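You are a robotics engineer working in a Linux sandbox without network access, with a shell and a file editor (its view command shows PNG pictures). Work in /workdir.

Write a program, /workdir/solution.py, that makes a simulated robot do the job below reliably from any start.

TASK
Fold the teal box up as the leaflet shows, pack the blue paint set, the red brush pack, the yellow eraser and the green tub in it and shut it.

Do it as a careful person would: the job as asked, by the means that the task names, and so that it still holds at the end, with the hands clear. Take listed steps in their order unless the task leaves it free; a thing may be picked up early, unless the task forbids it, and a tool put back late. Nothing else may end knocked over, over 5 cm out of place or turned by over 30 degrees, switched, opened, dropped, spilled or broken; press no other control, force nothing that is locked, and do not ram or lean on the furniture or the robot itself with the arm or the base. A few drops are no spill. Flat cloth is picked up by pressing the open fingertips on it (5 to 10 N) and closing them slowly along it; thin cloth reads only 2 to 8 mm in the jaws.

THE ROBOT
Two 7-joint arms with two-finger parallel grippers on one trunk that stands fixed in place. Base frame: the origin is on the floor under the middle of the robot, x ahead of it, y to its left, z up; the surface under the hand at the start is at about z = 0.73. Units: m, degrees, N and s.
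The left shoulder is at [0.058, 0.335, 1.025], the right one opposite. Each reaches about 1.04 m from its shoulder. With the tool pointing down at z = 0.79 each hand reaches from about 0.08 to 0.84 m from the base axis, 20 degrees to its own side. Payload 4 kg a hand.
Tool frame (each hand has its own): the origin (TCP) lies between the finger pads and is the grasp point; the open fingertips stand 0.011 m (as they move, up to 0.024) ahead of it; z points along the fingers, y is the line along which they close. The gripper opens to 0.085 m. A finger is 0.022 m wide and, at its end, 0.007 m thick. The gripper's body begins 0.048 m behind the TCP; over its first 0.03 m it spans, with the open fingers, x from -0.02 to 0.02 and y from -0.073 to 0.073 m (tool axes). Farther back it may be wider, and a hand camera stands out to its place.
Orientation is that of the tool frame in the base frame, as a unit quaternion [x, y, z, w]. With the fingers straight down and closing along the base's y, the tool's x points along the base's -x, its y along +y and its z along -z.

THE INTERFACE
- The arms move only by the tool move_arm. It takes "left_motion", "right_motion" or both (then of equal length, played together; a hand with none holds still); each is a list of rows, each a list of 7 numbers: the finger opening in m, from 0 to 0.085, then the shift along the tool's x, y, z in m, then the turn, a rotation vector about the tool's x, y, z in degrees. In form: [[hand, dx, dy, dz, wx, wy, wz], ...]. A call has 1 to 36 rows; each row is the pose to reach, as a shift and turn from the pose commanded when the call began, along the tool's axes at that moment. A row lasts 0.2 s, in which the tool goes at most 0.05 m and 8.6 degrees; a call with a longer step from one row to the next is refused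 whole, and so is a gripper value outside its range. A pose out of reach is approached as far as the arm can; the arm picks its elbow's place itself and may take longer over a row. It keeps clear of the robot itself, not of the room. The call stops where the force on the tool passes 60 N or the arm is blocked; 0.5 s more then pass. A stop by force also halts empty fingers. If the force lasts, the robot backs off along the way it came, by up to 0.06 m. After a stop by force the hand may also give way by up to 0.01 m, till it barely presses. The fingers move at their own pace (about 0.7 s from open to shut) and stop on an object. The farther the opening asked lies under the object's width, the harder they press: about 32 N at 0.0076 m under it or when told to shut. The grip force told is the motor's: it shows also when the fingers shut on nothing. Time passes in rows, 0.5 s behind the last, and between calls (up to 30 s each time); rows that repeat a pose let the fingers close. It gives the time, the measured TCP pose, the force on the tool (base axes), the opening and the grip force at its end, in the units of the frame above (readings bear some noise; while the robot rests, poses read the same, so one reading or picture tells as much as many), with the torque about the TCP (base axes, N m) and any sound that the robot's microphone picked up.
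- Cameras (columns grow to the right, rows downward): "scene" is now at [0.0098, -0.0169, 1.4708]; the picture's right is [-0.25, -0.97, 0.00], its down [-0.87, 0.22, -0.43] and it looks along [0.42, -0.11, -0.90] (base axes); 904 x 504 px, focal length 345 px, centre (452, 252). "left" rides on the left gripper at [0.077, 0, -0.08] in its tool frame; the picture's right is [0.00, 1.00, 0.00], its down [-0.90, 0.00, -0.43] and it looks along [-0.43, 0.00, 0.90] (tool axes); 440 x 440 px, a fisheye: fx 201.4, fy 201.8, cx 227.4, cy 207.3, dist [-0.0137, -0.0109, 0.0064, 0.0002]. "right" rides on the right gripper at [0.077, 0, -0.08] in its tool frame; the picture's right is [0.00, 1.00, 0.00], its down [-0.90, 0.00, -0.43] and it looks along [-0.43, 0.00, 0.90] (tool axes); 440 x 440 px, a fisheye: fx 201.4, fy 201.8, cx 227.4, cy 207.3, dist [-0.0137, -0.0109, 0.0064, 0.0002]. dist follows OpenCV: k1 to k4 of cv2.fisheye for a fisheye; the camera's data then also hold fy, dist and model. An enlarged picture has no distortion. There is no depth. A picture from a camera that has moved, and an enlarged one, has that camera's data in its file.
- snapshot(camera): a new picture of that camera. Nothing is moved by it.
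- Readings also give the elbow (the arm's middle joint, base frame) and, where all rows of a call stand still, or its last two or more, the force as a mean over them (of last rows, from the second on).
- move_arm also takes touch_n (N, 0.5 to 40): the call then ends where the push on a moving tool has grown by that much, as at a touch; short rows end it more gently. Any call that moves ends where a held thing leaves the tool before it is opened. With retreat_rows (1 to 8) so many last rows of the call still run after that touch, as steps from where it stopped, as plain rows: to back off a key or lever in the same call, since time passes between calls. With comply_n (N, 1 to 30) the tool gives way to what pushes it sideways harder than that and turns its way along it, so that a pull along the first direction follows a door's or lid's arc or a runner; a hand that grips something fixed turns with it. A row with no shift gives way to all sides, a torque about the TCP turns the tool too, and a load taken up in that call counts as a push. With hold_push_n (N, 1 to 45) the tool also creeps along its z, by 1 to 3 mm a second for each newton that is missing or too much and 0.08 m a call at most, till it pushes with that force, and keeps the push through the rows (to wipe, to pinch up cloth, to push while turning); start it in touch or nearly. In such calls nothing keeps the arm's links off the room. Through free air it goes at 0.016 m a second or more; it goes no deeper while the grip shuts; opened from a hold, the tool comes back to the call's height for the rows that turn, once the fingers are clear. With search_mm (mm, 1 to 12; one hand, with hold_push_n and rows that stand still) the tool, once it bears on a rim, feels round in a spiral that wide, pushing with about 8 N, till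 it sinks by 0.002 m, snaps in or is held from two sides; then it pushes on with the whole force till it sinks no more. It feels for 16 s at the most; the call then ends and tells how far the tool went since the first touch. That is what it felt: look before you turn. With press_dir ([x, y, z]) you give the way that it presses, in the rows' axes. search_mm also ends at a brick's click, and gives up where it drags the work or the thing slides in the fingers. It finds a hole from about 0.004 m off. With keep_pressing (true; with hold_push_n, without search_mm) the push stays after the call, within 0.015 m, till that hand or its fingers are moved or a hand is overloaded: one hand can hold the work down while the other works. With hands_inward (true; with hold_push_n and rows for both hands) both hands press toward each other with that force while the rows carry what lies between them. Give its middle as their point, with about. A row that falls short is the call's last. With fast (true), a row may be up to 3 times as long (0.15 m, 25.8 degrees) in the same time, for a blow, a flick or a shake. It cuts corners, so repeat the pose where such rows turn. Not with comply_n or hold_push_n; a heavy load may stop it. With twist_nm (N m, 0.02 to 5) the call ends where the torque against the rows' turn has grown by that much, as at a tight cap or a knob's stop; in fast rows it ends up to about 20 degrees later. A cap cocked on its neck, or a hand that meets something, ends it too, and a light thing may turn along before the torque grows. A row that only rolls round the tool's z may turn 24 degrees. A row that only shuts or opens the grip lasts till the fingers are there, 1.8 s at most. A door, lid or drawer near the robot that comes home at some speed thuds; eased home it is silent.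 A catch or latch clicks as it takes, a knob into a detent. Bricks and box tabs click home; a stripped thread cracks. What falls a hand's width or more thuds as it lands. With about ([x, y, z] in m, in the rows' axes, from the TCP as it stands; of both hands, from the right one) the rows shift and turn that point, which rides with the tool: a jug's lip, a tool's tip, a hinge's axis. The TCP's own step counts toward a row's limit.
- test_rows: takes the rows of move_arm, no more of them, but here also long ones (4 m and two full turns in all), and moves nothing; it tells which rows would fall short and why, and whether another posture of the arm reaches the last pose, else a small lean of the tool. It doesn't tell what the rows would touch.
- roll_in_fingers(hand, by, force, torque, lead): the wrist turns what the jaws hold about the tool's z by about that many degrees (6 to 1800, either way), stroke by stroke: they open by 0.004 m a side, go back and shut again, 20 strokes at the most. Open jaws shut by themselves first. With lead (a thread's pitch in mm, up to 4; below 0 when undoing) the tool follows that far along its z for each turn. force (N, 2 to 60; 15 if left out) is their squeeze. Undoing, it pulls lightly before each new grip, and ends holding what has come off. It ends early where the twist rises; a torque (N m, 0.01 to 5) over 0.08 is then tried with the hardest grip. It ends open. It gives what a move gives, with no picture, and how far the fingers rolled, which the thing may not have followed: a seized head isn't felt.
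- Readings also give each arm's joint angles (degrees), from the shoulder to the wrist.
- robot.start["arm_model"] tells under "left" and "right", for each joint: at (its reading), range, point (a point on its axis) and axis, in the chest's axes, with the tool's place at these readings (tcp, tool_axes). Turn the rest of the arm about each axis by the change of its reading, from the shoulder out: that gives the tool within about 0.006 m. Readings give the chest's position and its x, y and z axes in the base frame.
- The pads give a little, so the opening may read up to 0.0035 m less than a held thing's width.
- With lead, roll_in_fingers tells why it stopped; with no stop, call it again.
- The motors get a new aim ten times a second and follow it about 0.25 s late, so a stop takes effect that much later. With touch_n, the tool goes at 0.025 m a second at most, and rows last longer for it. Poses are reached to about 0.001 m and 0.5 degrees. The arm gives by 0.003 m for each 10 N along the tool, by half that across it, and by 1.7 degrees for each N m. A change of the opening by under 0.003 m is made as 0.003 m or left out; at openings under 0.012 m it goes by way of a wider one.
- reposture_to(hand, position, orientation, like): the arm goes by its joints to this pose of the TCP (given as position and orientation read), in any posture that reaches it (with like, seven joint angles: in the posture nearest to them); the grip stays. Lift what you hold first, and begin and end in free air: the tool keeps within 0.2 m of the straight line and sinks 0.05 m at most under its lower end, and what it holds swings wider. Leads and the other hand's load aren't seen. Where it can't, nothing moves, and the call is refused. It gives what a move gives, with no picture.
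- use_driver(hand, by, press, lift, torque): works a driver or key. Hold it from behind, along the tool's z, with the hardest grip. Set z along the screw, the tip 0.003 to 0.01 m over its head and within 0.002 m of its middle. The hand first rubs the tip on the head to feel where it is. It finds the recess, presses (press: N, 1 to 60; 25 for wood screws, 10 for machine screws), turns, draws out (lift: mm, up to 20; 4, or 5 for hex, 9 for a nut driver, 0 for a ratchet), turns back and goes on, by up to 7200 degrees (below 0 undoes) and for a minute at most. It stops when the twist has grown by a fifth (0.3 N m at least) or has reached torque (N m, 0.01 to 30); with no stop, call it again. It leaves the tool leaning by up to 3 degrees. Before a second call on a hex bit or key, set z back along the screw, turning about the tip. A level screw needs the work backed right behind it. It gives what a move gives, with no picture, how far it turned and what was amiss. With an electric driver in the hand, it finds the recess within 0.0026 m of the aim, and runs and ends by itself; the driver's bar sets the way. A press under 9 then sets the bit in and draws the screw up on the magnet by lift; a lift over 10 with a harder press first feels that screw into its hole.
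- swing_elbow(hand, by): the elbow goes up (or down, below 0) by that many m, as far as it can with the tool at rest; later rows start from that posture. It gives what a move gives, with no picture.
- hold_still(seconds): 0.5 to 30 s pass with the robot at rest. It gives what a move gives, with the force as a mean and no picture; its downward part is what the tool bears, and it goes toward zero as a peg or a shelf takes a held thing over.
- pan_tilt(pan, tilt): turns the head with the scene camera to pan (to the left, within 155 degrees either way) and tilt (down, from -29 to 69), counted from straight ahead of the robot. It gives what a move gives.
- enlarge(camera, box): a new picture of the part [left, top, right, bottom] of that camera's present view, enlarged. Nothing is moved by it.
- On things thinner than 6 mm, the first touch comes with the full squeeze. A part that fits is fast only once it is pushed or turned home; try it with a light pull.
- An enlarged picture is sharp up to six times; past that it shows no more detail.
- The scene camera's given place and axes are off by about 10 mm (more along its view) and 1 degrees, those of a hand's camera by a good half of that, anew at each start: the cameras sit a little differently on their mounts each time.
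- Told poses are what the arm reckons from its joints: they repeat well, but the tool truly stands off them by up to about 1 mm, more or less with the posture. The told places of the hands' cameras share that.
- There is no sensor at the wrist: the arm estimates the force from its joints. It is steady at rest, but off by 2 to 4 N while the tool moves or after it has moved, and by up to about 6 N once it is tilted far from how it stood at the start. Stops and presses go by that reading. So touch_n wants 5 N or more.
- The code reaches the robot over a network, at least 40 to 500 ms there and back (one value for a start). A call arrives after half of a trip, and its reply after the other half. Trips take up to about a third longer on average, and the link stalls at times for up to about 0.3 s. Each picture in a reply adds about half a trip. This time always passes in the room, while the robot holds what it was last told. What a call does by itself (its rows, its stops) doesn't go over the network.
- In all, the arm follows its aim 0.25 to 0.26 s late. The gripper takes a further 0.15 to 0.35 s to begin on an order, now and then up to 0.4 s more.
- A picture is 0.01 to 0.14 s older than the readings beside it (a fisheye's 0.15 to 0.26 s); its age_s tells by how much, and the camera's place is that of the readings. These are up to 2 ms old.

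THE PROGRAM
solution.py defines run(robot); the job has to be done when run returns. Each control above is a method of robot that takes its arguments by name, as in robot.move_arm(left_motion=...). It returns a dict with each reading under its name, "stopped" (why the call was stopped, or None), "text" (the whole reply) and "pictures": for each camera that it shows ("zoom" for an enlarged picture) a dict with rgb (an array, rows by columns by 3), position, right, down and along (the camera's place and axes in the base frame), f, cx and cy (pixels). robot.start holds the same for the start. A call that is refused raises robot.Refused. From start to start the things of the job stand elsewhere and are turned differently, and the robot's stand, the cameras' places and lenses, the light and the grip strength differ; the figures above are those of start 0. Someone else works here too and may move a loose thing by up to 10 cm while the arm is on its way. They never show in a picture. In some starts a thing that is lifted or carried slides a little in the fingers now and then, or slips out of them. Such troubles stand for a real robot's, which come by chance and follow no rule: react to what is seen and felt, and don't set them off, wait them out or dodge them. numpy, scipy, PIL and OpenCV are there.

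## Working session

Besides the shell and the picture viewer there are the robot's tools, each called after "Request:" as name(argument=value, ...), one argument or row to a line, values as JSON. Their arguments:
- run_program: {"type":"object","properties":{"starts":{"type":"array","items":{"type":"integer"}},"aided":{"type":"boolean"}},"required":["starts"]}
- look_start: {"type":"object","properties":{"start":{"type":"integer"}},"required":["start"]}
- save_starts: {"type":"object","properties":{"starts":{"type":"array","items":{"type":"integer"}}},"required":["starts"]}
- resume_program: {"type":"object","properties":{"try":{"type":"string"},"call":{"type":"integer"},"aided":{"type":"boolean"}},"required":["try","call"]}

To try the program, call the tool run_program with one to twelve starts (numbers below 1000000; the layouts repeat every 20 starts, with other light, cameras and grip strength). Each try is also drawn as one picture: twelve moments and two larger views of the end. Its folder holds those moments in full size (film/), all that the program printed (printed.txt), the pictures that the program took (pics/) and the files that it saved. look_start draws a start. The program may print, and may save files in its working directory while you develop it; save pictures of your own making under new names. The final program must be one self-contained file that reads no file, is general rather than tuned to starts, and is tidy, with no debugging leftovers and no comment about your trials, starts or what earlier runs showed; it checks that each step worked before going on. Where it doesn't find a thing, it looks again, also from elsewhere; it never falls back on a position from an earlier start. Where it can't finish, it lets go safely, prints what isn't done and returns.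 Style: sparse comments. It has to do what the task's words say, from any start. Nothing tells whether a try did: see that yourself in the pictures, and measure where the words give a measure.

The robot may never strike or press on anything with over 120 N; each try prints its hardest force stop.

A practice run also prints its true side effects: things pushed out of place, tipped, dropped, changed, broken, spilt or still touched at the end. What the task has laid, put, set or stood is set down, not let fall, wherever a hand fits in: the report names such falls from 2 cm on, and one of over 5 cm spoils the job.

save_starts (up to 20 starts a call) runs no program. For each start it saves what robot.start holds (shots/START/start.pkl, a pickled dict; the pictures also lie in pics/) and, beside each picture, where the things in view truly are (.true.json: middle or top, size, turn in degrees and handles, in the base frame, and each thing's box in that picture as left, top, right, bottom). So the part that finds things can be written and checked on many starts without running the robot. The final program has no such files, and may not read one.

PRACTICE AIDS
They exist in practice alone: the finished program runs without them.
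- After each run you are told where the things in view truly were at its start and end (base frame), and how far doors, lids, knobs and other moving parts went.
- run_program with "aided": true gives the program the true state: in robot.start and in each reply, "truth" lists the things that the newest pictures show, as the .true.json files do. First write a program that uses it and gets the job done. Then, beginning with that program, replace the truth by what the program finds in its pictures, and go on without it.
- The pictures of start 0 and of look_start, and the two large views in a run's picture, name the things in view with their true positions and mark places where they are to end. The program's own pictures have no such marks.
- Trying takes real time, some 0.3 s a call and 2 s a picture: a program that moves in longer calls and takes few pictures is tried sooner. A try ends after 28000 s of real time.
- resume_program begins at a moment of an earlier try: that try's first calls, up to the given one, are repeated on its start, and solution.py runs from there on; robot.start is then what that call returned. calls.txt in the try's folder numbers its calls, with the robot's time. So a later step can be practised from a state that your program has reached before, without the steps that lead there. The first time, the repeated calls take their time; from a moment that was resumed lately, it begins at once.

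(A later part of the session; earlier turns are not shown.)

Request:
run_program(
  starts=[19],
  aided=true,
)

```text
start 19: the program ran to its end; ended at 5 s after 15 calls; force stops 0; side effects: none; picture: runs/002_start19/film.png
truly, at the start (base frame, m): teal box middle [0.52, -0.163, 0.731], turned -179.0 degrees; blue paint set middle [0.593, 0.257, 0.752], turned -56.0 degrees; teal box inside top [0.52, -0.165, 0.733], turned -179.0 degrees; red brush pack middle [0.665, 0.307, 0.751], turned -56.0 degrees; yellow eraser middle [0.489, 0.236, 0.751], turned -56.0 degrees; green tub middle [0.537, 0.167, 0.76], turned -56.0 degrees; teal box right side middle [0.412, -0.165, 0.731], turned to -0.0 degrees (shut 90.0, open 0.0); teal box right front ear middle [0.411, -0.053, 0.731], turned to -0.0 degrees (shut 90.0, open 0.0); starter goods board middle [0.583, 0.25, 0.736], turned -56.0 degrees; teal box front wall middle [0.518, -0.051, 0.731], turned to -0.0 degrees (shut 90.0, open 0.0); teal box wall top middle [0.517, -0.022, 0.731], turned to -0.0 degrees (shut 90.0, open 0.0); teal box inner wall middle [0.516, 0.006, 0.731], turned to -0.0 degrees (shut 90.0, open 0.0); teal box right back ear middle [0.415, -0.277, 0.731], turned to 0.0 degrees (shut 90.0, open 0.0); teal box back wall middle [0.522, -0.276, 0.731], turned to -0.0 degrees (shut 90.0, open 0.0); teal box left side middle [0.627, -0.161, 0.731], turned to -0.0 degrees (shut 90.0, open 0.0); teal box left front ear middle [0.625, -0.049, 0.731], turned to -0.0 degrees (shut 90.0, open 0.0)
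truly, at the end (base frame, m): teal box middle [0.52, -0.163, 0.731], turned -179.0 degrees; blue paint set middle [0.593, 0.257, 0.752], turned -56.0 degrees; teal box inside top [0.52, -0.165, 0.733], turned -179.0 degrees; red brush pack middle [0.665, 0.307, 0.751], turned -56.0 degrees; yellow eraser middle [0.489, 0.236, 0.751], turned -56.0 degrees; green tub middle [0.537, 0.167, 0.76], turned -56.0 degrees; starter goods board middle [0.583, 0.25, 0.736], turned -56.0 degrees; teal box right lid wing middle [0.427, -0.388, 0.731], turned to 0.0 degrees (shut 90.0, open 0.0); teal box right back ear middle [0.415, -0.277, 0.731], turned to 0.0 degrees (shut 90.0, open 0.0); teal box lid middle [0.524, -0.383, 0.731], turned to 0.0 degrees (shut 90.0, open 0.0); teal box back wall middle [0.522, -0.276, 0.731], turned to -0.0 degrees (shut 90.0, open 0.0); teal box right side middle [0.412, -0.165, 0.731], turned to -0.0 degrees (shut 90.0, open 0.0); teal box lid flap middle [0.526, -0.485, 0.731], turned to 0.0 degrees (shut 90.0, open 0.0); teal box left lid wing middle [0.621, -0.384, 0.731], turned to 0.0 degrees (shut 90.0, open 0.0); teal box left back ear middle [0.629, -0.273, 0.731], turned to 0.0 degrees (shut 90.0, open 0.0)
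truly, parts that move: teal box right side turns from 90 (shut) to 0 (open) degrees: -0 at the start, -0 to -0 on the way, -0 at the end; teal box right front ear turns from 90 (shut) to 0 (open) degrees: -0 at the start, -0 to -0 on the way, -0 at the end; teal box front wall turns from 90 (shut) to 0 (open) degrees: -0 at the start, -0 to -0 on the way, -0 at the end; teal box wall top turns from 90 (shut) to 0 (open) degrees: -0 at the start, -0 to -0 on the way, -0 at the end; teal box inner wall turns from 90 (shut) to 0 (open) degrees: -0 at the start, -0 to -0 on the way, -0 at the end; teal box right back ear turns from 90 (shut) to 0 (open) degrees: 0 at the start, 0 to 0 on the way, 0 at the end; teal box back wall turns from 90 (shut) to 0 (open) degrees: -0 at the start, -0 to -0 on the way, -0 at the end; teal box left side turns from 90 (shut) to 0 (open) degrees: -0 at the start, -0 to -0 on the way, -0 at the end
: [0.73, 0.733]}, {"name": "blue paint set", "centre": [0.593, 0.257, 0.752], "size": [0.112, 0.052, 0.021], "yaw": -56.0, "tilt": 0, "foot_top_z": [0.742, 0.763]}, {"name": "teal box inside", "top": [0.52, -0.165, 0.733], "size": [0.136, 0.136], "yaw": -179.0}, {"name": "red brush pack", "centre": [0.665, 0.307, 0.751], "size": [0.128, 0.026, 0.018], "yaw": -56.0, "tilt": 0, "foot_top_z": [0.742, 0.76]}, {"name": "yellow eraser", "centre": [0.489, 0.236, 0.751], "size": [0.044, 0.034, 0.018], "yaw": -56.0, "tilt": 0, "foot_top_z": [0.742, 0.76]}, {"name": "green tub", "centre": [0.537, 0.167, 0.76], "size": [0.036, 0.036, 0.037], "yaw": -56.0, "tilt": 0, "foot_top_z": [0.742, 0.779]}, {"name": "starter goods board", "centre": [0.583, 0.25, 0.736], "size": [0.17, 0.28, 0.012], "yaw": -56.0, "tilt": 0, "foot_top_z": [0.73, 0.742]}, {"name": "teal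 box right lid wing", "centre": [0.427, -0.388, 0.731], "handles": [[0.412, -0.4, 0.731]], "moves": "turns", "axis": [-0.02, 1.0, 0.0], "pivot": [0.447, -0.384, 0.731], "now": 0.0, "shut_open": [90.0, 0.0]}, {"name": "teal box right back ear", "centre": [0.415, -0.277, 0.731], "handles": [[0.419, -0.299, 0.731]], "moves": "turns", "axis": [-1.0, -0.02, 0.0], "pivot": [0.413, -0.249, 0.731], "now": 0.0, "shut_open": [90.0, 0.0]}, {"name": "teal box lid", "centre": [0.524, -0.383, 0.731], "moves": "turns", "axis": [-1.0, -0.02, 0.0], "pivot": [0.522, -0.301, 0.731], "now": 0.0, "shut_open": [90.0, 0.0]}, {"name": "teal box back wall", "centre": [0.522, -0.276, 0.731], "moves": "turns", "axis": [-1.0, -0.02, 0.0], "pivot": [0.521, -0.25, 0.731], "now": -0.0, "shut_open": [90.0, 0.0]}, {"name": "teal box right side", "centre": [0.412, -0.165, 0.731], "moves": "turns", "axis": [-0.02, 1.0, 0.0], "pivot": [0.438, -0.165, 0.731], "now": -0.0, "shut_open": [90.0, 0.0]}, {"name": "teal box lid flap", "centre": [0.526, -0.485, 0.731], "handles": [[0.526, -0.499, 0.731]], "moves": "turns", "axis": [-1.0, -0.02, 0.0], "pivot": [0.525, -0.464, 0.731], "now": 0.0, "shut_open": [90.0, 0.0]}, {"name": "teal box left lid wing", "centre": [0.621, -0.384, 0.731], "handles": [[0.636, -0.396, 0.731]], "moves": "turns", "axis": [0.02, -1.0, 0.0], "pivot": [0.601, -0.381, 0.731], "now": 0.0, "shut_open": [90.0, 0.0]}, {"name": "teal box left back ear", "centre": [0.629, -0.273, 0.731], "handles": [[0.619, -0.295, 0.731]], "moves": "turns", "axis": [-1.0, -0.02, 0.0], "pivot": [0.629, -0.245, 0.731], "now": 0.0, "shut_open": [90.0, 0.0]}]
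```

```bash
cd /workdir; ls -R runs/002_start19; cat runs/002_start19/calls.txt; cut -c1-1500 runs/002_start19/printed.txt
```

```text
runs/002_start19:
calls.txt
film
film.png
pics
printed.txt
solution.py

runs/002_start19/film:
00_0s.png
01_0s.png
02_0s.png
03_5s.png
04_5s.png
05_5s.png
06_5s.png
07_5s.png
08_5s.png
09_5s.png
10_5s.png
11_5s.png

runs/002_start19/pics:
000_left.json
000_left.png
000_right.json
000_right.png
000_scene.json
000_scene.png
002_zoom.json
002_zoom.png
003_zoom.json
003_zoom.png
004_zoom.json
004_zoom.png
005_zoom.json
005_zoom.png
006_zoom.json
006_zoom.png
007_zoom.json
007_zoom.png
008_zoom.json
008_zoom.png
009_zoom.json
009_zoom.png
010_zoom.json
010_zoom.png
011_zoom.json
011_zoom.png
012_zoom.json
012_zoom.png
013_zoom.json
013_zoom.png
014_scene.json
014_scene.png
015_zoom.json
015_zoom.png
1 3.7 s move_arm
2 3.8 s enlarge
3 3.9 s enlarge
4 4.0 s enlarge
5 4.1 s enlarge
6 4.2 s enlarge
7 4.3 s enlarge
8 4.4 s enlarge
9 4.5 s enlarge
10 4.6 s enlarge
11 4.8 s enlarge
12 4.8 s enlarge
13 5.0 s enlarge
14 5.0 s snapshot
15 5.2 s enlarge
['Refused', 'start']
[{"name": "teal box", "centre": [0.52, -0.163, 0.731], "size": [0.163, 0.173, 0.003], "yaw": -179.0, "tilt": 0, "foot_top_z": [0.73, 0.733]}, {"name": "blue paint set", "centre": [0.593, 0.257, 0.752], "size": [0.112, 0.052, 0.021], "yaw": -56.0, "tilt": 0, "foot_top_z": [0.742, 0.763]}, {"name": "teal box inside", "top": [0.52, -0.165, 0.733], "size": [0.136, 0.136], "yaw": -179.0}, {"name": "red brush pack", "centre": [0.665, 0.307, 0.751], "size": [0.128, 0.026, 0.018], "yaw": -56.0, "tilt": 0, "foot_top_z": [0.742, 0.76]}, {"name": "yellow eraser", "centre": [0.489, 0.236, 0.751], "size": [0.044, 0.034, 0.018], "yaw": -56.0, "tilt": 0, "foot_top_z": [0.742, 0.76]}, {"name": "green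 tub", "centre": [0.537, 0.167, 0.76], "size": [0.036, 0.036, 0.037], "yaw": -56.0, "tilt": 0, "foot_top_z": [0.742, 0.779]}, {"name": "teal box right side", "centre": [0.412, -0.165, 0.731], "moves": "turns", "axis": [-0.02, 1.0, 0.0], "pivot": [0.438, -0.165, 0.731], "now": -0.0, "shut_open": [90.0, 0.0]}, {"name": "teal box right front ear", "centre": [0.411, -0.053, 0.731], "handles": [[0.414, -0.03, 0.731]], "moves": "turns", "axis": [1.0, 0.02, 0.0], "pivot": [0.41, -0.082, 0.731], "now": -0.0, "shut_open": [90.0, 0.0]}, {"name": "starter goods board", "centre": [0.583, 0.25, 0.736], "size": [0.17, 0.28, 0.012], "yaw": -56.0, "tilt": 0, "foot_top_z": [0.73, 0.742]}, {"name": "teal box front wall", "centre": [0.518, -0.051, 0.731], "moves": "turns", "axis": [1.0, 0.02, 0.0], "pivot": [0.518,
clock: 3.7
left_position: [0.4852, 0.3968, 1.0117]
left_orientation: [0.0, 1.0, 0.0, -0.001]
left_wrist_force: [-0.2, -1.1, 0.5]
left_torque: [0.2, 0.0, -0.06]
left_grip_width: 0.0851
left_grasp_force: 0.0
left_joint angles: [13.7, 19.7, 31.7, 91.4, -10.7, 72.0, -160.2]
left_elbow: [0.2019, 0.3021, 1.42]
right_position: [0.3219, -0.3655, 1.0456]
right_orientation: [0.0, 1.0, 0.001, 0.0]
right_wrist_force: [0.0, 1.5, -1.9]
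right_torque: [-0.36, 0.06, -0.09]
right_grip_width: 0.0851
right_grasp_force: 0.0
right_joint angles: [-83.5, 33.0, -112.5, 110.1, 30.3, 84.6, 144.1]
right_elbow: [0.0711, -0.555, 1.3811]
right joints allow a turn about the tool's z of: [360.0, -70.0]
chest position: [0.0002, 0.0, 1.0248]
chest axes: [[1.0, -0.0001, 0.0], [0.0001, 1.0, -0.0001], [0.0, 0.0001, 1.0]]
head pan, tilt: [7.5, 55.0]
dict_keys(['stopped', 'text', 'clock', 'left_position', 'left_orientation', 'left_wrist_force', 'left_torque', 'left_grip_width', 'left_grasp_force', 'left_joint angles', 'left_elbow', 'right_position', 'right_orientation', 'right_wrist_force', 'right_torque', 'right_grip_width', 'right_grasp_force', 'right_joint angles', 'right_elbow', "right joints allow a turn about the tool's z of", 'chest position', 'chest axes', 'head pan, tilt', 'truth', 'pictures']) dict_keys([])
3.12 times; it has an f, cx and cy of its own
{'position': array([0.0241, 0.0107, 1.4831]), 'right': array([ 0.1313, -0.9913,  0.    ]), 'down': array([-0.8116, -0.1075, -0.5742]), 'along': array([ 0.5693,  0.0754, -0.8187]), 'f': 1266.3, 'cx': 255.6, 'cy': 149.1, 'age_s': 0.037} (504, 904, 3)
[{"name": "teal box", "centre": [0.52, -0.163, 0.731], "size": [0.163, 0.173, 0.003], "yaw": -179.0, "tilt": 0, "foot_top_z": [0.73, 0.733]}, {"name": "blue paint set", "centre": [0.593, 0.257, 0.752], "size": [0.112, 0.052, 0.021], "yaw": -56.0, "tilt": 0, "foot_top_z": [0.742, 0.763]}, {"name": "teal box inside", "top": [0.52, -0.165, 0.733], "size": [0.136, 0.136], "yaw": -179.0}, {"name": "red brush pack", "centre": [0.665, 0.307, 0.751], "size": [0.128, 0.026, 0.018], "yaw": -56.0, "tilt": 0, "foot_top_z": [0.742, 0.76]}, {"name": "yellow eraser", "centre": [0.489, 0.236, 0.751], "size": [0.044, 0.034, 0.018], "yaw": -56.0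, "tilt": 0, "foot_top_z": [0.742, 0.76]}, {"name": "green tub", "centre": [0.537, 0.167, 0.76], "size": [0.036, 0.036, 0.037], "yaw": -56.0, "tilt": 0, "foot_top_z": [0.742, 0.779]}, {"name": "starter goods board", "centre": [0.583, 0.25, 0.736], "size": [0.17, 0.28, 0.012], "yaw": -56.0, "tilt": 0, "foot_top_z": [0.73, 0.742]}, {"name": "teal box right lid wing", "centre": [0.427, -0.388, 0.731], "handles": [[0.412, -0.4, 0.731]], "moves": "turns", "axis": [-0.02, 1.0, 0.0], "pivot": [0.447, -0.384, 0.731], "now": 0.0, "shut_open": [90.0, 0.0]}, {"name": "teal box right back ear", "centre": [0.415, -0.277, 0.731], "handles": [[0.419, -0.299, 0.731]], "moves": "turns", "axis": [-1.0, -0.02, 0.0], "pivot": [0.413, -0.249, 0.731], "now": 0.0, "shut_open": [90.0, 0.0]}, {"name": "teal box lid", "centre": [0.524, -0.383, 0.731], "moves": "turns", "axis": [
```

View /workdir/runs/002_start19/film.png

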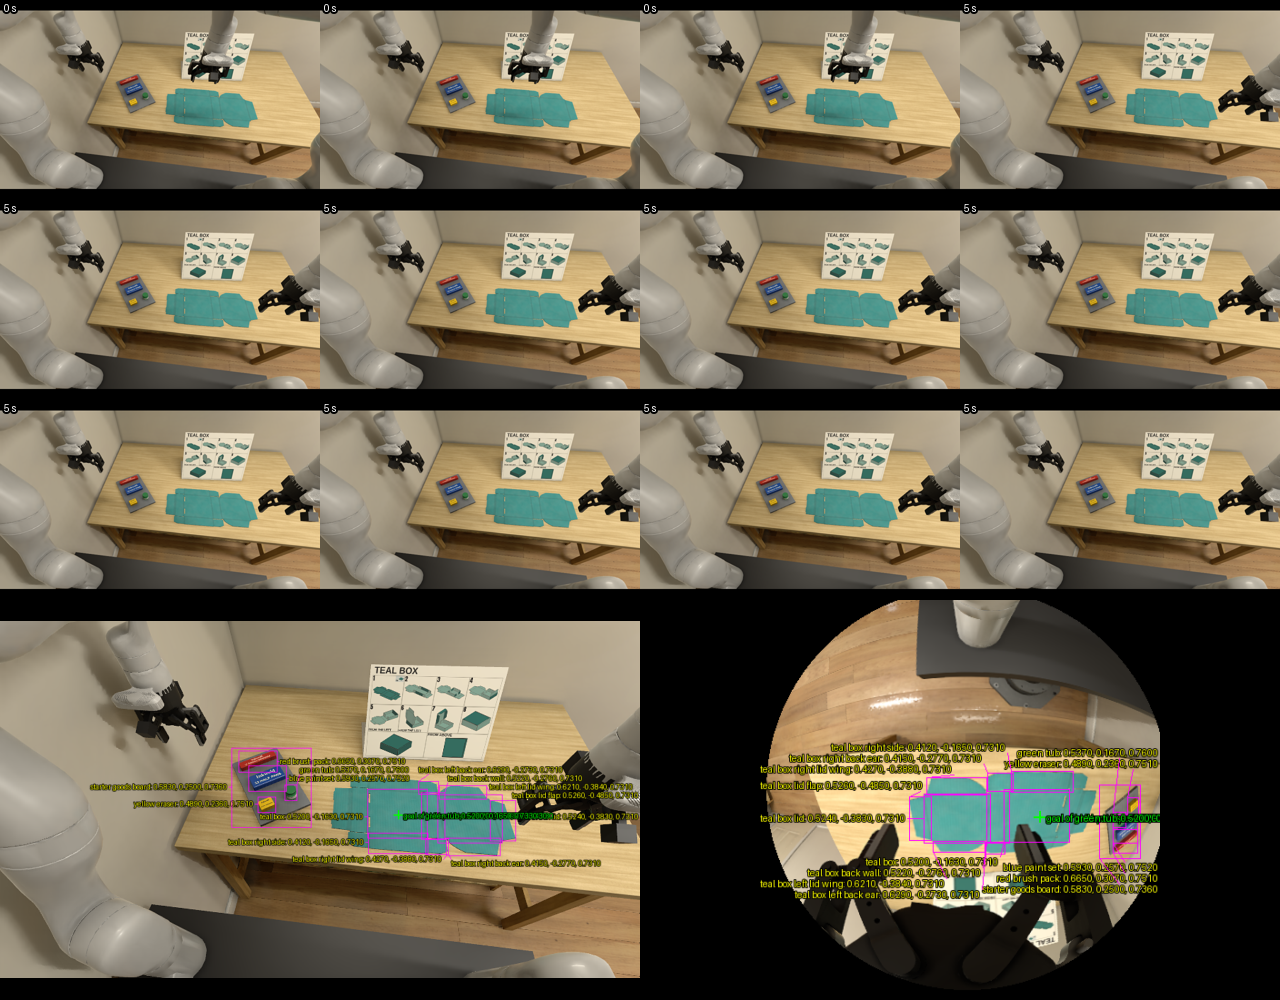

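```bash
cd /workdir; cat > solution.py <<'EOF'
import numpy as np, json
def run(robot):
    r = robot.move_arm(right_motion=[[0.085, 0.015*i, -0.04*i, 0, 0,0,0] for i in range(1,9)])
    for box in ([500,55,730,205],[515,70,625,125],[610,70,720,125],[510,110,620,170],[605,110,715,170],[505,150,705,205],[460,210,740,335],[460,210,620,335],[590,210,750,335],[315,170,445,295]):
        r = robot.enlarge(camera='scene', box=box)
EOF
```

```text
(no output)
```

Request:
run_program(
  starts=[19],
)

```text
start 19: the program ran to its end; ended at 5 s after 11 calls; force stops 0; side effects: none; picture: runs/003_start19/film.png
truly, at the start (base frame, m): teal box middle [0.52, -0.163, 0.731], turned -179.0 degrees; blue paint set middle [0.593, 0.257, 0.752], turned -56.0 degrees; teal box inside top [0.52, -0.165, 0.733], turned -179.0 degrees; red brush pack middle [0.665, 0.307, 0.751], turned -56.0 degrees; yellow eraser middle [0.489, 0.236, 0.751], turned -56.0 degrees; green tub middle [0.537, 0.167, 0.76], turned -56.0 degrees; teal box right side middle [0.412, -0.165, 0.731], turned to -0.0 degrees (shut 90.0, open 0.0); teal box right front ear middle [0.411, -0.053, 0.731], turned to -0.0 degrees (shut 90.0, open 0.0); starter goods board middle [0.583, 0.25, 0.736], turned -56.0 degrees; teal box front wall middle [0.518, -0.051, 0.731], turned to -0.0 degrees (shut 90.0, open 0.0); teal box wall top middle [0.517, -0.022, 0.731], turned to -0.0 degrees (shut 90.0, open 0.0); teal box inner wall middle [0.516, 0.006, 0.731], turned to -0.0 degrees (shut 90.0, open 0.0); teal box right back ear middle [0.415, -0.277, 0.731], turned to 0.0 degrees (shut 90.0, open 0.0); teal box back wall middle [0.522, -0.276, 0.731], turned to -0.0 degrees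 (shut 90.0, open 0.0); teal box left side middle [0.627, -0.161, 0.731], turned to -0.0 degrees (shut 90.0, open 0.0); teal box left front ear middle [0.625, -0.049, 0.731], turned to -0.0 degrees (shut 90.0, open 0.0)
truly, at the end (base frame, m): teal box middle [0.52, -0.163, 0.731], turned -179.0 degrees; blue paint set middle [0.593, 0.257, 0.752], turned -56.0 degrees; teal box inside top [0.52, -0.165, 0.733], turned -179.0 degrees; red brush pack middle [0.665, 0.307, 0.751], turned -56.0 degrees; yellow eraser middle [0.489, 0.236, 0.751], turned -56.0 degrees; green tub middle [0.537, 0.167, 0.76], turned -56.0 degrees; starter goods board middle [0.583, 0.25, 0.736], turned -56.0 degrees; teal box right lid wing middle [0.427, -0.388, 0.731], turned to 0.0 degrees (shut 90.0, open 0.0); teal box right back ear middle [0.415, -0.277, 0.731], turned to 0.0 degrees (shut 90.0, open 0.0); teal box lid flap middle [0.526, -0.485, 0.731], turned to 0.0 degrees (shut 90.0, open 0.0); teal box lid middle [0.524, -0.383, 0.731], turned to 0.0 degrees (shut 90.0, open 0.0); teal box back wall middle [0.522, -0.276, 0.731], turned to -0.0 degrees (shut 90.0, open 0.0); teal box right side middle [0.412, -0.165, 0.731], turned to -0.0 degrees (shut 90.0, open 0.0); teal box left lid wing middle [0.621, -0.384, 0.731], turned to 0.0 degrees (shut 90.0, open 0.0)
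truly, parts that move: teal box right side turns from 90 (shut) to 0 (open) degrees: -0 at the start, -0 to -0 on the way, -0 at the end; teal box right front ear turns from 90 (shut) to 0 (open) degrees: -0 at the start, -0 to -0 on the way, -0 at the end; teal box front wall turns from 90 (shut) to 0 (open) degrees: -0 at the start, -0 to -0 on the way, -0 at the end; teal box wall top turns from 90 (shut) to 0 (open) degrees: -0 at the start, -0 to -0 on the way, -0 at the end; teal box inner wall turns from 90 (shut) to 0 (open) degrees: -0 at the start, -0 to -0 on the way, -0 at the end; teal box right back ear turns from 90 (shut) to 0 (open) degrees: 0 at the start, 0 to 0 on the way, 0 at the end; teal box back wall turns from 90 (shut) to 0 (open) degrees: -0 at the start, -0 to -0 on the way, -0 at the end; teal box left side turns from 90 (shut) to 0 (open) degrees: -0 at the start, -0 to -0 on the way, -0 at the end
```

View /workdir/runs/003_start19/pics/002_zoom.png

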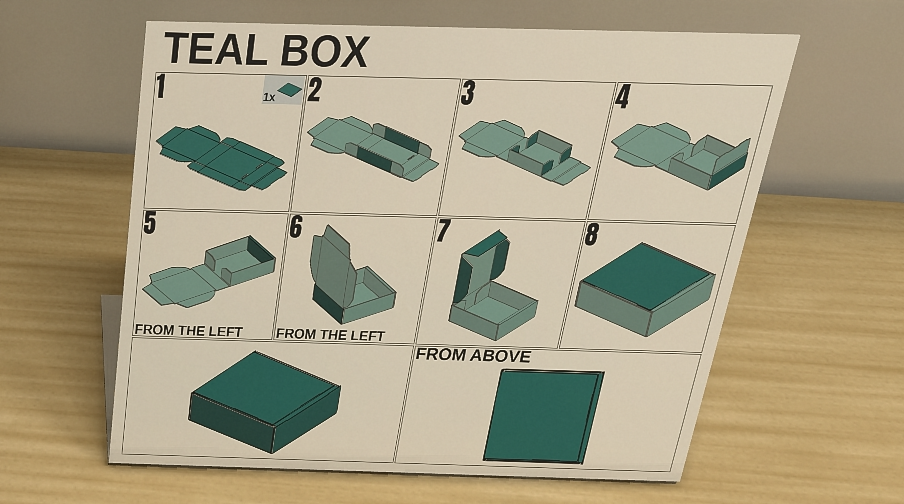

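View /workdir/runs/003_start19/pics/003_zoom.png

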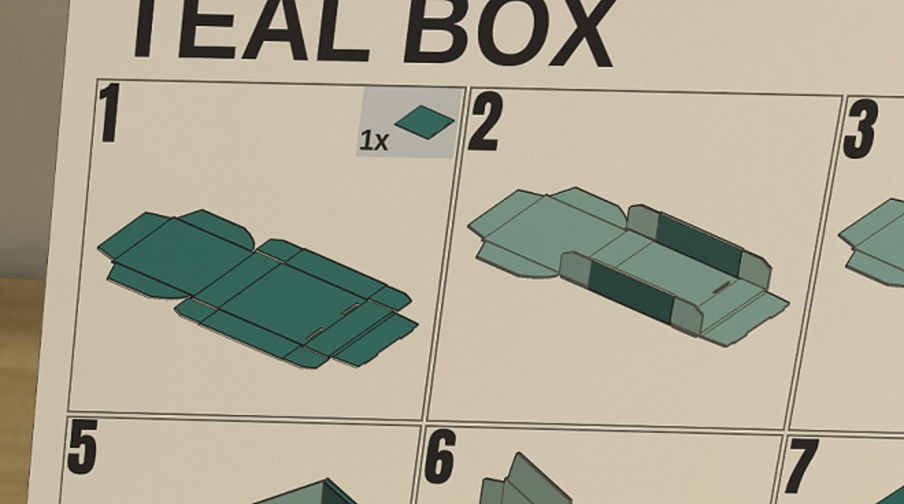

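View /workdir/runs/003_start19/pics/004_zoom.png

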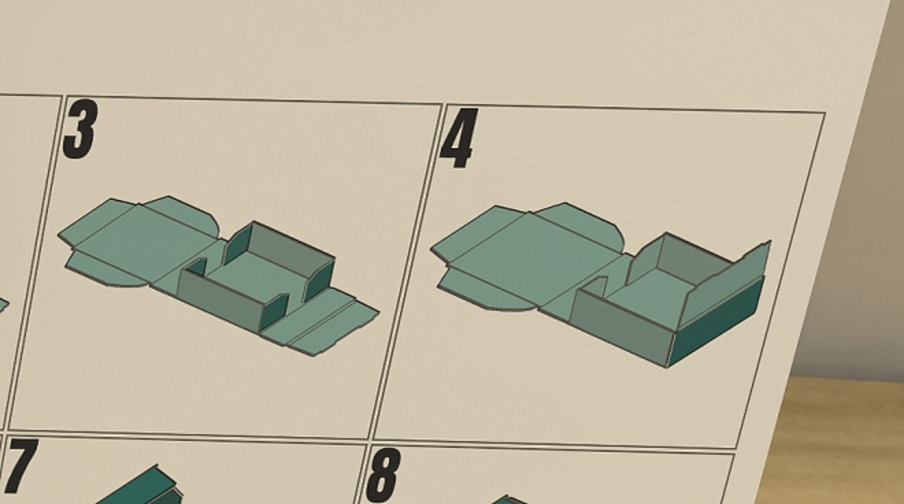

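View /workdir/runs/003_start19/pics/005_zoom.png

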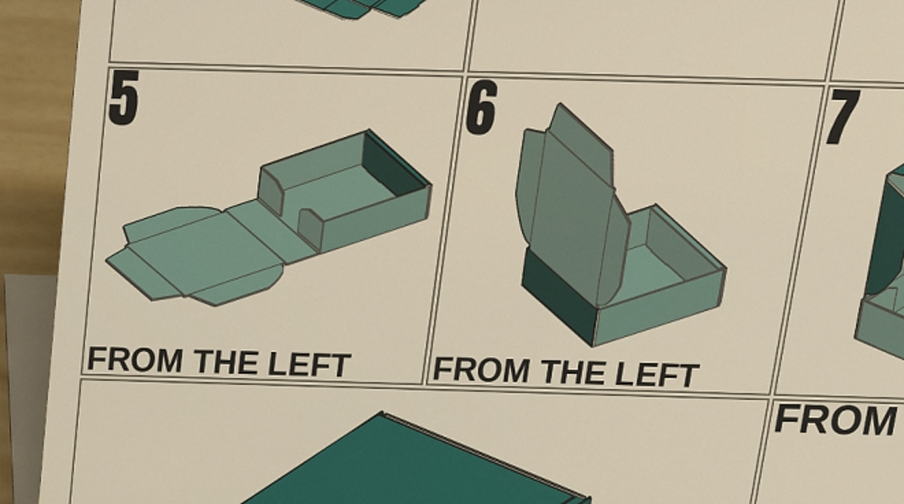

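View /workdir/runs/003_start19/pics/006_zoom.png

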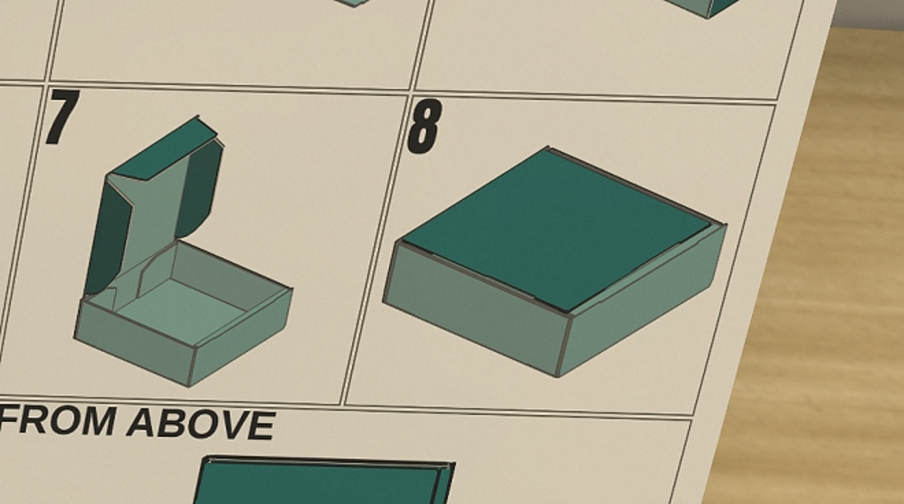

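View /workdir/runs/003_start19/pics/008_zoom.png

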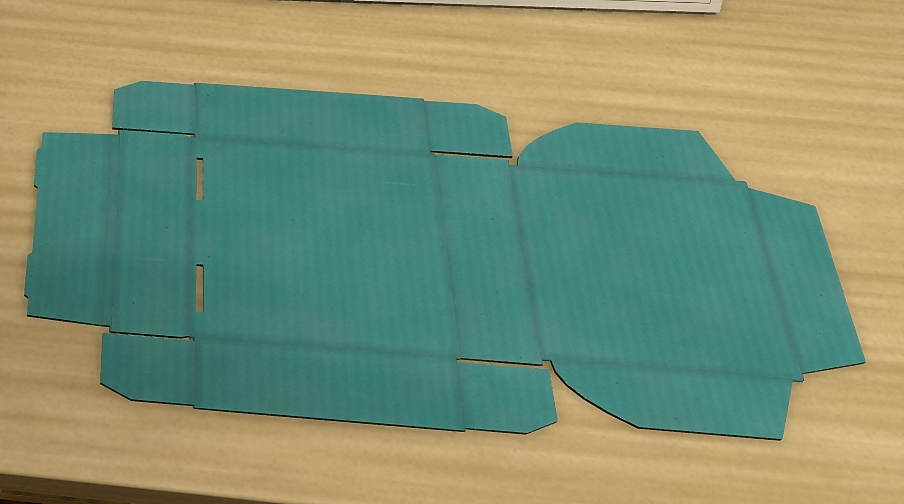

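```bash
cd /workdir; python3 -c "
import importlib
for m in ['numpy','scipy','cv2','PIL','matplotlib','numba','sklearn','skimage']:
    try: print(m, importlib.import_module(m).__version__)
    except Exception as e: print(m,'no')
"; which gcc g++ cc; python3 - <<'EOF'
import json,numpy as np,collections
acc=collections.defaultdict(list)
for i in range(20):
    T={}
    for c in ['scene','left','right']:
        for t in json.load(open(f'shots/{i}/pics/000_{c}.true.json'))['things']: T[t['name']]=t
    a=np.radians(T['teal box']['yaw']+180); o=np.array(T['teal box inside']['top'])
    R=np.array([[np.cos(a),-np.sin(a),0],[np.sin(a),np.cos(a),0],[0,0,1]])
    o[2]=0.73
    for n,t in T.items():
        if n.startswith('teal'):
            for k in ('centre','pivot'):
                if k in t: acc[n,k].append(R.T@(np.array(t[k])-o))
            if 'handles' in t: acc[n,'h'].append(R.T@(np.array(t['handles'][0])-o))
for k in sorted(acc): print(k,len(acc[k]),np.round(np.mean(acc[k],0)*1000,1),np.round(np.std(acc[k],0)*1000,1))
EOF
python3 - <<'EOF'
import cv2,json,numpy as np
im=cv2.imread('/workdir/runs/003_start19/pics/008_zoom.png'); c=json.load(open('/workdir/runs/003_start19/pics/008_zoom.json'))
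a=np.radians(1); 
ys,xs=np.mgrid[0:640,0:1300]
Y=0.24-xs*0.0005; X=0.16-ys*0.0005
P=np.stack([0.52+X*np.cos(a)-Y*np.sin(a),-0.165+X*np.sin(a)+Y*np.cos(a),0*X+0.733],-1)-c['position']
z=P@c['along']; u=P@c['right']/z*c['f']+c['cx']; v=P@c['down']/z*c['f']+c['cy']
o=cv2.remap(im,u.astype('f'),v.astype('f'),cv2.INTER_CUBIC)
cv2.imwrite('/workdir/tmp/ortho.png',o)
EOF
```

```text
numpy 2.3.5
scipy 1.16.1
cv2 4.12.0
PIL 12.3.0
matplotlib no
numba no
sklearn no
skimage no
('teal box', 'centre') 20 [-0.1  1.8  1.1] [0.4 0.5 0.2]
('teal box back wall', 'centre') 20 [  -0.2 -110.7    1.1] [0.5 0.4 0.2]
('teal box back wall', 'pivot') 20 [ -0.3 -84.9   1.1] [0.4 0.4 0.2]
('teal box front wall', 'centre') 20 [-1.000e-01  1.141e+02  1.100e+00] [0.6 0.4 0.2]
('teal box front wall', 'pivot') 20 [ 0.  88.3  1.1] [0.6 0.4 0.2]
('teal box inner wall', 'centre') 17 [1.000e-01 1.714e+02 1.000e+00] [0.8 0.4 0. ]
('teal box inner wall', 'h') 17 [1.000e-01 1.884e+02 1.000e+00] [0.8 0.5 0. ]
('teal box inner wall', 'pivot') 17 [1.000e-01 1.462e+02 1.000e+00] [0.7 0.3 0. ]
('teal box left back ear', 'centre') 6 [ 106.6 -110.5    1.2] [0.4 0.8 0.4]
('teal box left back ear', 'h') 6 [  96.1 -132.4    1.2] [0.4 0.8 0.4]
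('teal box left back ear', 'pivot') 6 [107.6 -81.8   1.2] [0.2 0.5 0.4]
('teal box left front ear', 'centre') 17 [107.1 114.3   1.1] [0.5 0.6 0.2]
('teal box left front ear', 'h') 17 [ 96.8 136.9   1.1] [0.8 0.7 0.2]
('teal box left front ear', 'pivot') 17 [107.7  84.9   1.1] [0.6 0.7 0.2]
('teal box left side', 'centre') 20 [107.    1.6   1.1] [0.4 0.7 0.2]
('teal box left side', 'pivot') 20 [81.4  1.6  1.1] [0.3 0.7 0.2]
('teal box lid', 'centre') 2 [  -1.4 -217.5    1.5] [0.4 0.4 0.5]
('teal box lid', 'pivot') 2 [  -1.  -135.9    1.5] [0.1 0.7 0.5]
('teal box right back ear', 'centre') 15 [-107.1 -110.     1.1] [0.5 0.3 0.2]
('teal box right back ear', 'h') 15 [-102.8 -131.9    1.1] [0.6 0.4 0.2]
('teal box right back ear', 'pivot') 15 [-107.9  -81.3    1.1] [0.4 0.4 0.2]
('teal box right front ear', 'centre') 19 [-107.   114.4    1. ] [0.6 0.4 0. ]
('teal box right front ear', 'h') 19 [-102.7  137.1    1. ] [0.7 0.4 0. ]
('teal box right front ear', 'pivot') 19 [-107.7   85.2    1. ] [0.5 0.5 0. ]
('teal box right lid wing', 'centre') 2 [ -97.9 -220.5    1. ] [0.2 0.1 0. ]
('teal box right lid wing', 'h') 2 [-113.8 -232.5    1. ] [0.3 0.  0. ]
('teal box right lid wing', 'pivot') 2 [ -78.6 -217.3    1. ] [0.6 0.1 0. ]
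('teal box right side', 'centre') 20 [-107.3    2.     1.1] [0.5 0.4 0.2]
('teal box right side', 'pivot') 20 [-81.5   1.9   1.1] [0.3 0.4 0.2]
('teal box wall top', 'centre') 19 [1.000e-01 1.429e+02 1.000e+00] [0.8 0.4 0. ]
('teal box wall top', 'pivot') 19 [  0.  139.4   1. ] [0.7 0.4 0. ]which: no gcc in (/usr/local/sbin:/usr/local/bin:/usr/sbin:/usr/bin:/sbin:/bin)
which: no g++ in (/usr/local/sbin:/usr/local/bin:/usr/sbin:/usr/bin:/sbin:/bin)
which: no cc in (/usr/local/sbin:/usr/local/bin:/usr/sbin:/usr/bin:/sbin:/bin)
```

View /workdir/tmp/ortho.png

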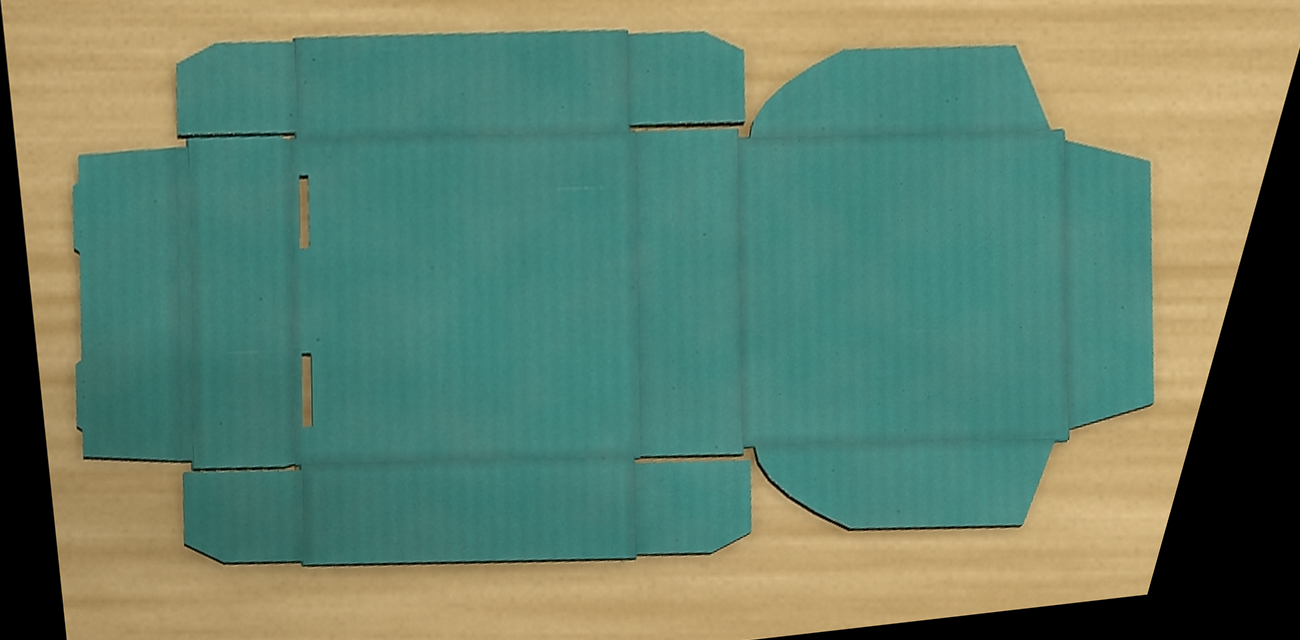

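```bash
mkdir -p /workdir/dev; cd /workdir/dev
cat > arm.py <<'EOF'
import numpy as np, pickle
from scipy.spatial.transform import Rotation as Rot
class Arm:
    def __init__(s, start, hand):
        m=start['arm_model'][hand]; s.at=np.array(m['at']); s.rng=np.array(m['range'])
        s.pt=np.array(m['point']); s.ax=np.array(m['axis']); s.ax/=np.linalg.norm(s.ax,axis=1)[:,None]
        s.tcp=np.array(m['tcp']); s.R0=np.array(m['tool_axes']).T
        s.c=np.array(start['chest position'])
    def fk(s,q):
        R=np.eye(3); t=s.c.copy(); P=[];A=[]
        for i in range(7):
            P.append(R@s.pt[i]+t); A.append(R@s.ax[i])
            r=Rot.from_rotvec(s.ax[i]*np.radians(q[i]-s.at[i])).as_matrix()
            t=t+R@(s.pt[i]-r@s.pt[i]); R=R@r
        return R@s.tcp+t, R@s.R0, np.array(P), np.array(A)
    def ik(s,p,R,q,n=60):
        q=np.array(q,float)
        for _ in range(n):
            pp,RR,P,A=s.fk(q)
            e=np.r_[p-pp,0.3*Rot.from_matrix(R@RR.T).as_rotvec()]
            if np.linalg.norm(e)<1e-4: break
            J=np.vstack([np.cross(A,pp-P).T,0.3*A.T])
            d=np.degrees(J.T@np.linalg.solve(J@J.T+1e-4*np.eye(6),e))
            d*=min(1,15/np.abs(d).max())
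            q=np.clip(q+d,s.rng[:,0]+2,s.rng[:,1]-2)
        return q,np.linalg.norm(e)
EOF
cat > lib.py <<'EOF'
import numpy as np, cv2
from scipy.spatial.transform import Rotation as Rot

HANDS = ('left', 'right')
EX, EY, EZ = np.eye(3)


def unit(v):
    v = np.asarray(v, float)
    return v / np.linalg.norm(v)


def turn(axis, deg):
    return Rot.from_rotvec(unit(axis) * np.radians(deg)).as_matrix()


def tip_ahead(opening):
    s = (opening / 2 - 0.0055) / 0.0575
    return 0.011 + 0.0575 * (np.sqrt(1 - s * s) - 0.766)


def stance(cam, lean=0.0, toward=0.0):
    """Fingers down, camera at heading cam; the hand leans by lean toward heading toward."""
    x = turn(EZ, cam) @ EX
    R = np.column_stack([x, np.cross(-EZ, x), -EZ])
    return turn(turn(EZ, toward) @ EY, lean) @ R


class Pose:
    def __init__(self, p, R, w):
        self.p, self.R, self.w = np.array(p, float), R, w

    def moved(self, d=(0, 0, 0), w=None):
        return Pose(self.p + d, self.R, self.w if w is None else w)


def blend(a, b, t):
    r = Rot.from_matrix(a.R.T @ b.R).as_rotvec()
    return Pose(a.p + (b.p - a.p) * t, a.R @ Rot.from_rotvec(r * t).as_matrix(), b.w)


class Rig:
    def __init__(self, robot):
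        self.robot = robot
        self.last = robot.start
        self.cmd = {h: self.measured(h) for h in HANDS}
        for h in HANDS:
            w = self.cmd[h].w
            self.cmd[h].w = 0.085 if w > 0.083 else 0.0 if w < 0.003 else w

    def measured(self, h):
        r = self.last
        return Pose(r[h + '_position'], Rot.from_quat(r[h + '_orientation']).as_matrix(), r[h + '_grip_width'])

    def force(self, h):
        return np.array(self.last[h + '_wrist_force'])

    def resync(self, h, pressing=False):
        m = self.measured(h)
        if pressing:
            m.p = m.p - m.R @ (m.R.T @ self.force(h) * [1.5e-4, 1.5e-4, 3e-4])
        self.cmd[h] = Pose(m.p, m.R, self.cmd[h].w)

    def go(self, left=None, right=None, step=0.03, deg=8.0, **kw):
        paths = {h: (p if isinstance(p, list) else [p]) for h, p in zip(HANDS, (left, right)) if p is not None}
        n = max(map(len, paths.values()))
        rows = {h: [] for h in paths}
        at = {h: self.cmd[h] for h in paths}
        for i in range(n):
            to = {h: p[min(i, len(p) - 1)] for h, p in paths.items()}
            k = 1
            for h in paths:
                ang = np.degrees(Rot.from_matrix(at[h].R.T @ to[h].R).magnitude())
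                k = max(k, int(np.ceil(np.linalg.norm(to[h].p - at[h].p) / step - 1e-6)), int(np.ceil(ang / deg - 1e-6)))
            for h in paths:
                rows[h] += [blend(at[h], to[h], (j + 1) / k) for j in range(k)]
            at = to
        total = len(next(iter(rows.values())))
        for i in range(0, total, 36):
            args = {}
            for h in paths:
                c = self.cmd[h]
                args[h + '_motion'] = [[float(np.clip(q.w, 0, 0.085)), *map(float, c.R.T @ (q.p - c.p)),
                                        *map(float, Rot.from_matrix(c.R.T @ q.R).as_rotvec(degrees=True))]
                                       for q in rows[h][i:i + 36]]
            self.last = self.robot.move_arm(**args, **kw)
            for h in paths:
                self.cmd[h] = rows[h][i:i + 36][-1]
            if self.last['stopped'] or 'hold_push_n' in kw:
                for h in paths:
                    self.resync(h, True)
                if self.last['stopped']:
                    return False
        return True

    def roll(self, **by):
        """Rolls the tools about their z by so many degrees."""
        n = int(np.ceil(max(map(abs, by.values())) / 20))
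        self.last = self.robot.move_arm(**{h + '_motion': [[self.cmd[h].w, 0, 0, 0, 0, 0, a * (i + 1) / n] for i in range(n)]
                                           for h, a in by.items()})
        for h, a in by.items():
            c = self.cmd[h]
            self.cmd[h] = Pose(c.p, c.R @ turn(EZ, a), c.w)

    def jump(self, h, pose, like=None):
        kw = {} if like is None else {'like': [float(v) for v in like]}
        self.last = self.robot.reposture_to(hand=h, position=pose.p.tolist(), orientation=Rot.from_matrix(pose.R).as_quat().tolist(), **kw)
        self.resync(h)


class Frame:
    def __init__(self, o, yaw):
        self.o, self.yaw, self.R = np.array(o, float), yaw, turn(EZ, yaw)

    def world(self, mm):
        return self.o + self.R @ np.asarray(mm, float) / 1000

    def local(self, p):
        return (np.asarray(p) - self.o) @ self.R * 1000

    def tip(self, mm, R, w=0.0, at=(0, 0, 0)):
        """Pose with the point at (tool axes, mm, from the middle of the fingertips) at mm."""
        Rw = self.R @ R
        return Pose(self.world(mm) - Rw @ (np.array(at) / 1000 + EZ * tip_ahead(w)), Rw, w)
EOF
cat > dbg.py <<'EOF'


SHORT = {'right side': 'Sn', 'left side': 'Sf', 'right front ear': 'EFn', 'left front ear': 'EFf', 'right back ear': 'EBn', 'left back ear': 'EBf',
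         'front wall': 'F', 'wall top': 'T', 'inner wall': 'I', 'back wall': 'B', 'lid': 'L', 'lid flap': 'P', 'right lid wing': 'Wn', 'left lid wing': 'Wf'}


def true_frame(r, old=None):
    for t in r.get('truth') or []:
        if t['name'] == 'teal box':
            return Frame([t['centre'][0], t['centre'][1], 0.73], t['yaw'] + 180)
    return old


def log(g, B, tag=''):
    r = g.last
    s = '%-10s t%.0f' % (tag, r['clock'])
    for h in HANDS:
        m = g.measured(h)
        tip = B.local(m.p + m.R[:, 2] * tip_ahead(m.w))
        s += ' | %s %s e%s F%s w%.0f' % (h[0].upper(), np.round(tip, 1).tolist(), np.round(B.local(m.p) - B.local(g.cmd[h].p), 1).tolist(), np.round(g.force(h) @ B.R).astype(int).tolist(), m.w * 1000)
    s = s.replace(', ', ',')
    for t in r.get('truth') or []:
        if t['name'] == 'teal box':
            s += ' | box %s y%.0f t%.0f' % (np.round(B.local(t['centre'])).astype(int).tolist(), (t['yaw'] - B.yaw) % 360 - 180, t['tilt'])
    A = {SHORT[t['name'][9:]]: t['now'] for t in r.get('truth') or [] if 'now' in t}
    s += ' ' + ' '.join('%s%.0f' % (k, A[k]) for k in SHORT.values() if k in A and abs(A[k]) > 0.5)
    if r['stopped']: s += ' STOP ' + str(r['stopped'])
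    extra = [l for l in r['text'].split('\n') if l.split(':')[0] not in r]
    if r.get('sound'): extra.append(str(r['sound']))
    print(s, *extra)


def zoom(g, B, c=(0, 0, 20), half=0.22):
    cam = g.robot.start['pictures'].get('scene') or g.robot.snapshot(camera='scene')['pictures']['scene']
    d = B.world(c) - cam['position']; z = d @ cam['along']
    u, v = d @ cam['right'] / z * cam['f'] + cam['cx'], d @ cam['down'] / z * cam['f'] + cam['cy']
    k = half / z * cam['f']
    return g.robot.enlarge(camera='scene', box=[int(max(0, u - k)), int(max(0, v - k * .56)), int(min(904, u + k)), int(min(504, v + k * .56))])
EOF
cat > mk.sh <<'EOF'
#!/bin/bash
cd /workdir/dev; cat lib.py dbg.py "$@" > ../solution.py; python3 -m py_compile ../solution.py
EOF
chmod +x mk.sh
cat > e1.py <<'EOF'


def run(robot):
    g = Rig(robot); B = true_frame(robot.start)
    RL = stance(90, 35, 90); RR = stance(-90, 15, -90)
    g.go(left=g.cmd['left'].moved(w=0), right=g.cmd['right'].moved((0, -0.1, 0), w=0))
    g.jump('left', B.tip([-30, 150, 200], RL), [0, 40, 0, 90, 0, 60, -100]); print(g.last['text'])
    g.jump('right', B.tip([-145, -30, 200], RR), [0, 40, 0, 90, 0, 60, -100]); print(g.last['text'])
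    g.go(left=[B.tip([-30, 40, 60], RL), B.tip([-30, 40, 15], RL)], right=[B.tip([-145, -30, 60], RR), B.tip([-145, -30, 15], RR)])
    log(g, B, 'above')
    g.go(right=B.tip([-145, -30, -5], RR), step=0.002, touch_n=6); log(g, B, 'touchR'); print(g.last['text'])
    g.go(right=g.cmd['right'].moved((0, 0, .003))); log(g, B, 'up')
    g.go(left=B.tip([-30, 40, -5], RL), step=0.002, touch_n=10); log(g, B, 'touchL')
    g.go(left=g.cmd['left'].moved((0, 0, -.001))); log(g, B, 'pressL')
    zoom(g, B)
    z0 = 11 * np.sin(np.radians(15)) + 0.7
    for x in (-142, -140.5, -139.5, -138.5):
        g.go(right=B.tip([x, -30, z0], RR)); log(g, B, 'x%.1f' % x)
    L = 50.0
    for a in (3, 6, 10, 20, 30, 45, 60, 75, 90):
        r = L if a <= 30 else L - (a - 30) / 4
        g.go(right=B.tip([-81.5 - 7 - r * np.cos(np.radians(a)), -30, z0 + r * np.sin(np.radians(a))], RR), step=0.003); log(g, B, 'a%d' % a)
        if a in (30, 90): zoom(g, B)
    g.go(right=B.tip([-140, -30, z0 + 35], RR), step=0.005); log(g, B, 'back')
    g.last = robot.hold_still(seconds=5); log(g, B, 'wait')
    zoom(g, B)
EOF
./mk.sh e1.py
```

```text
(no output)
```

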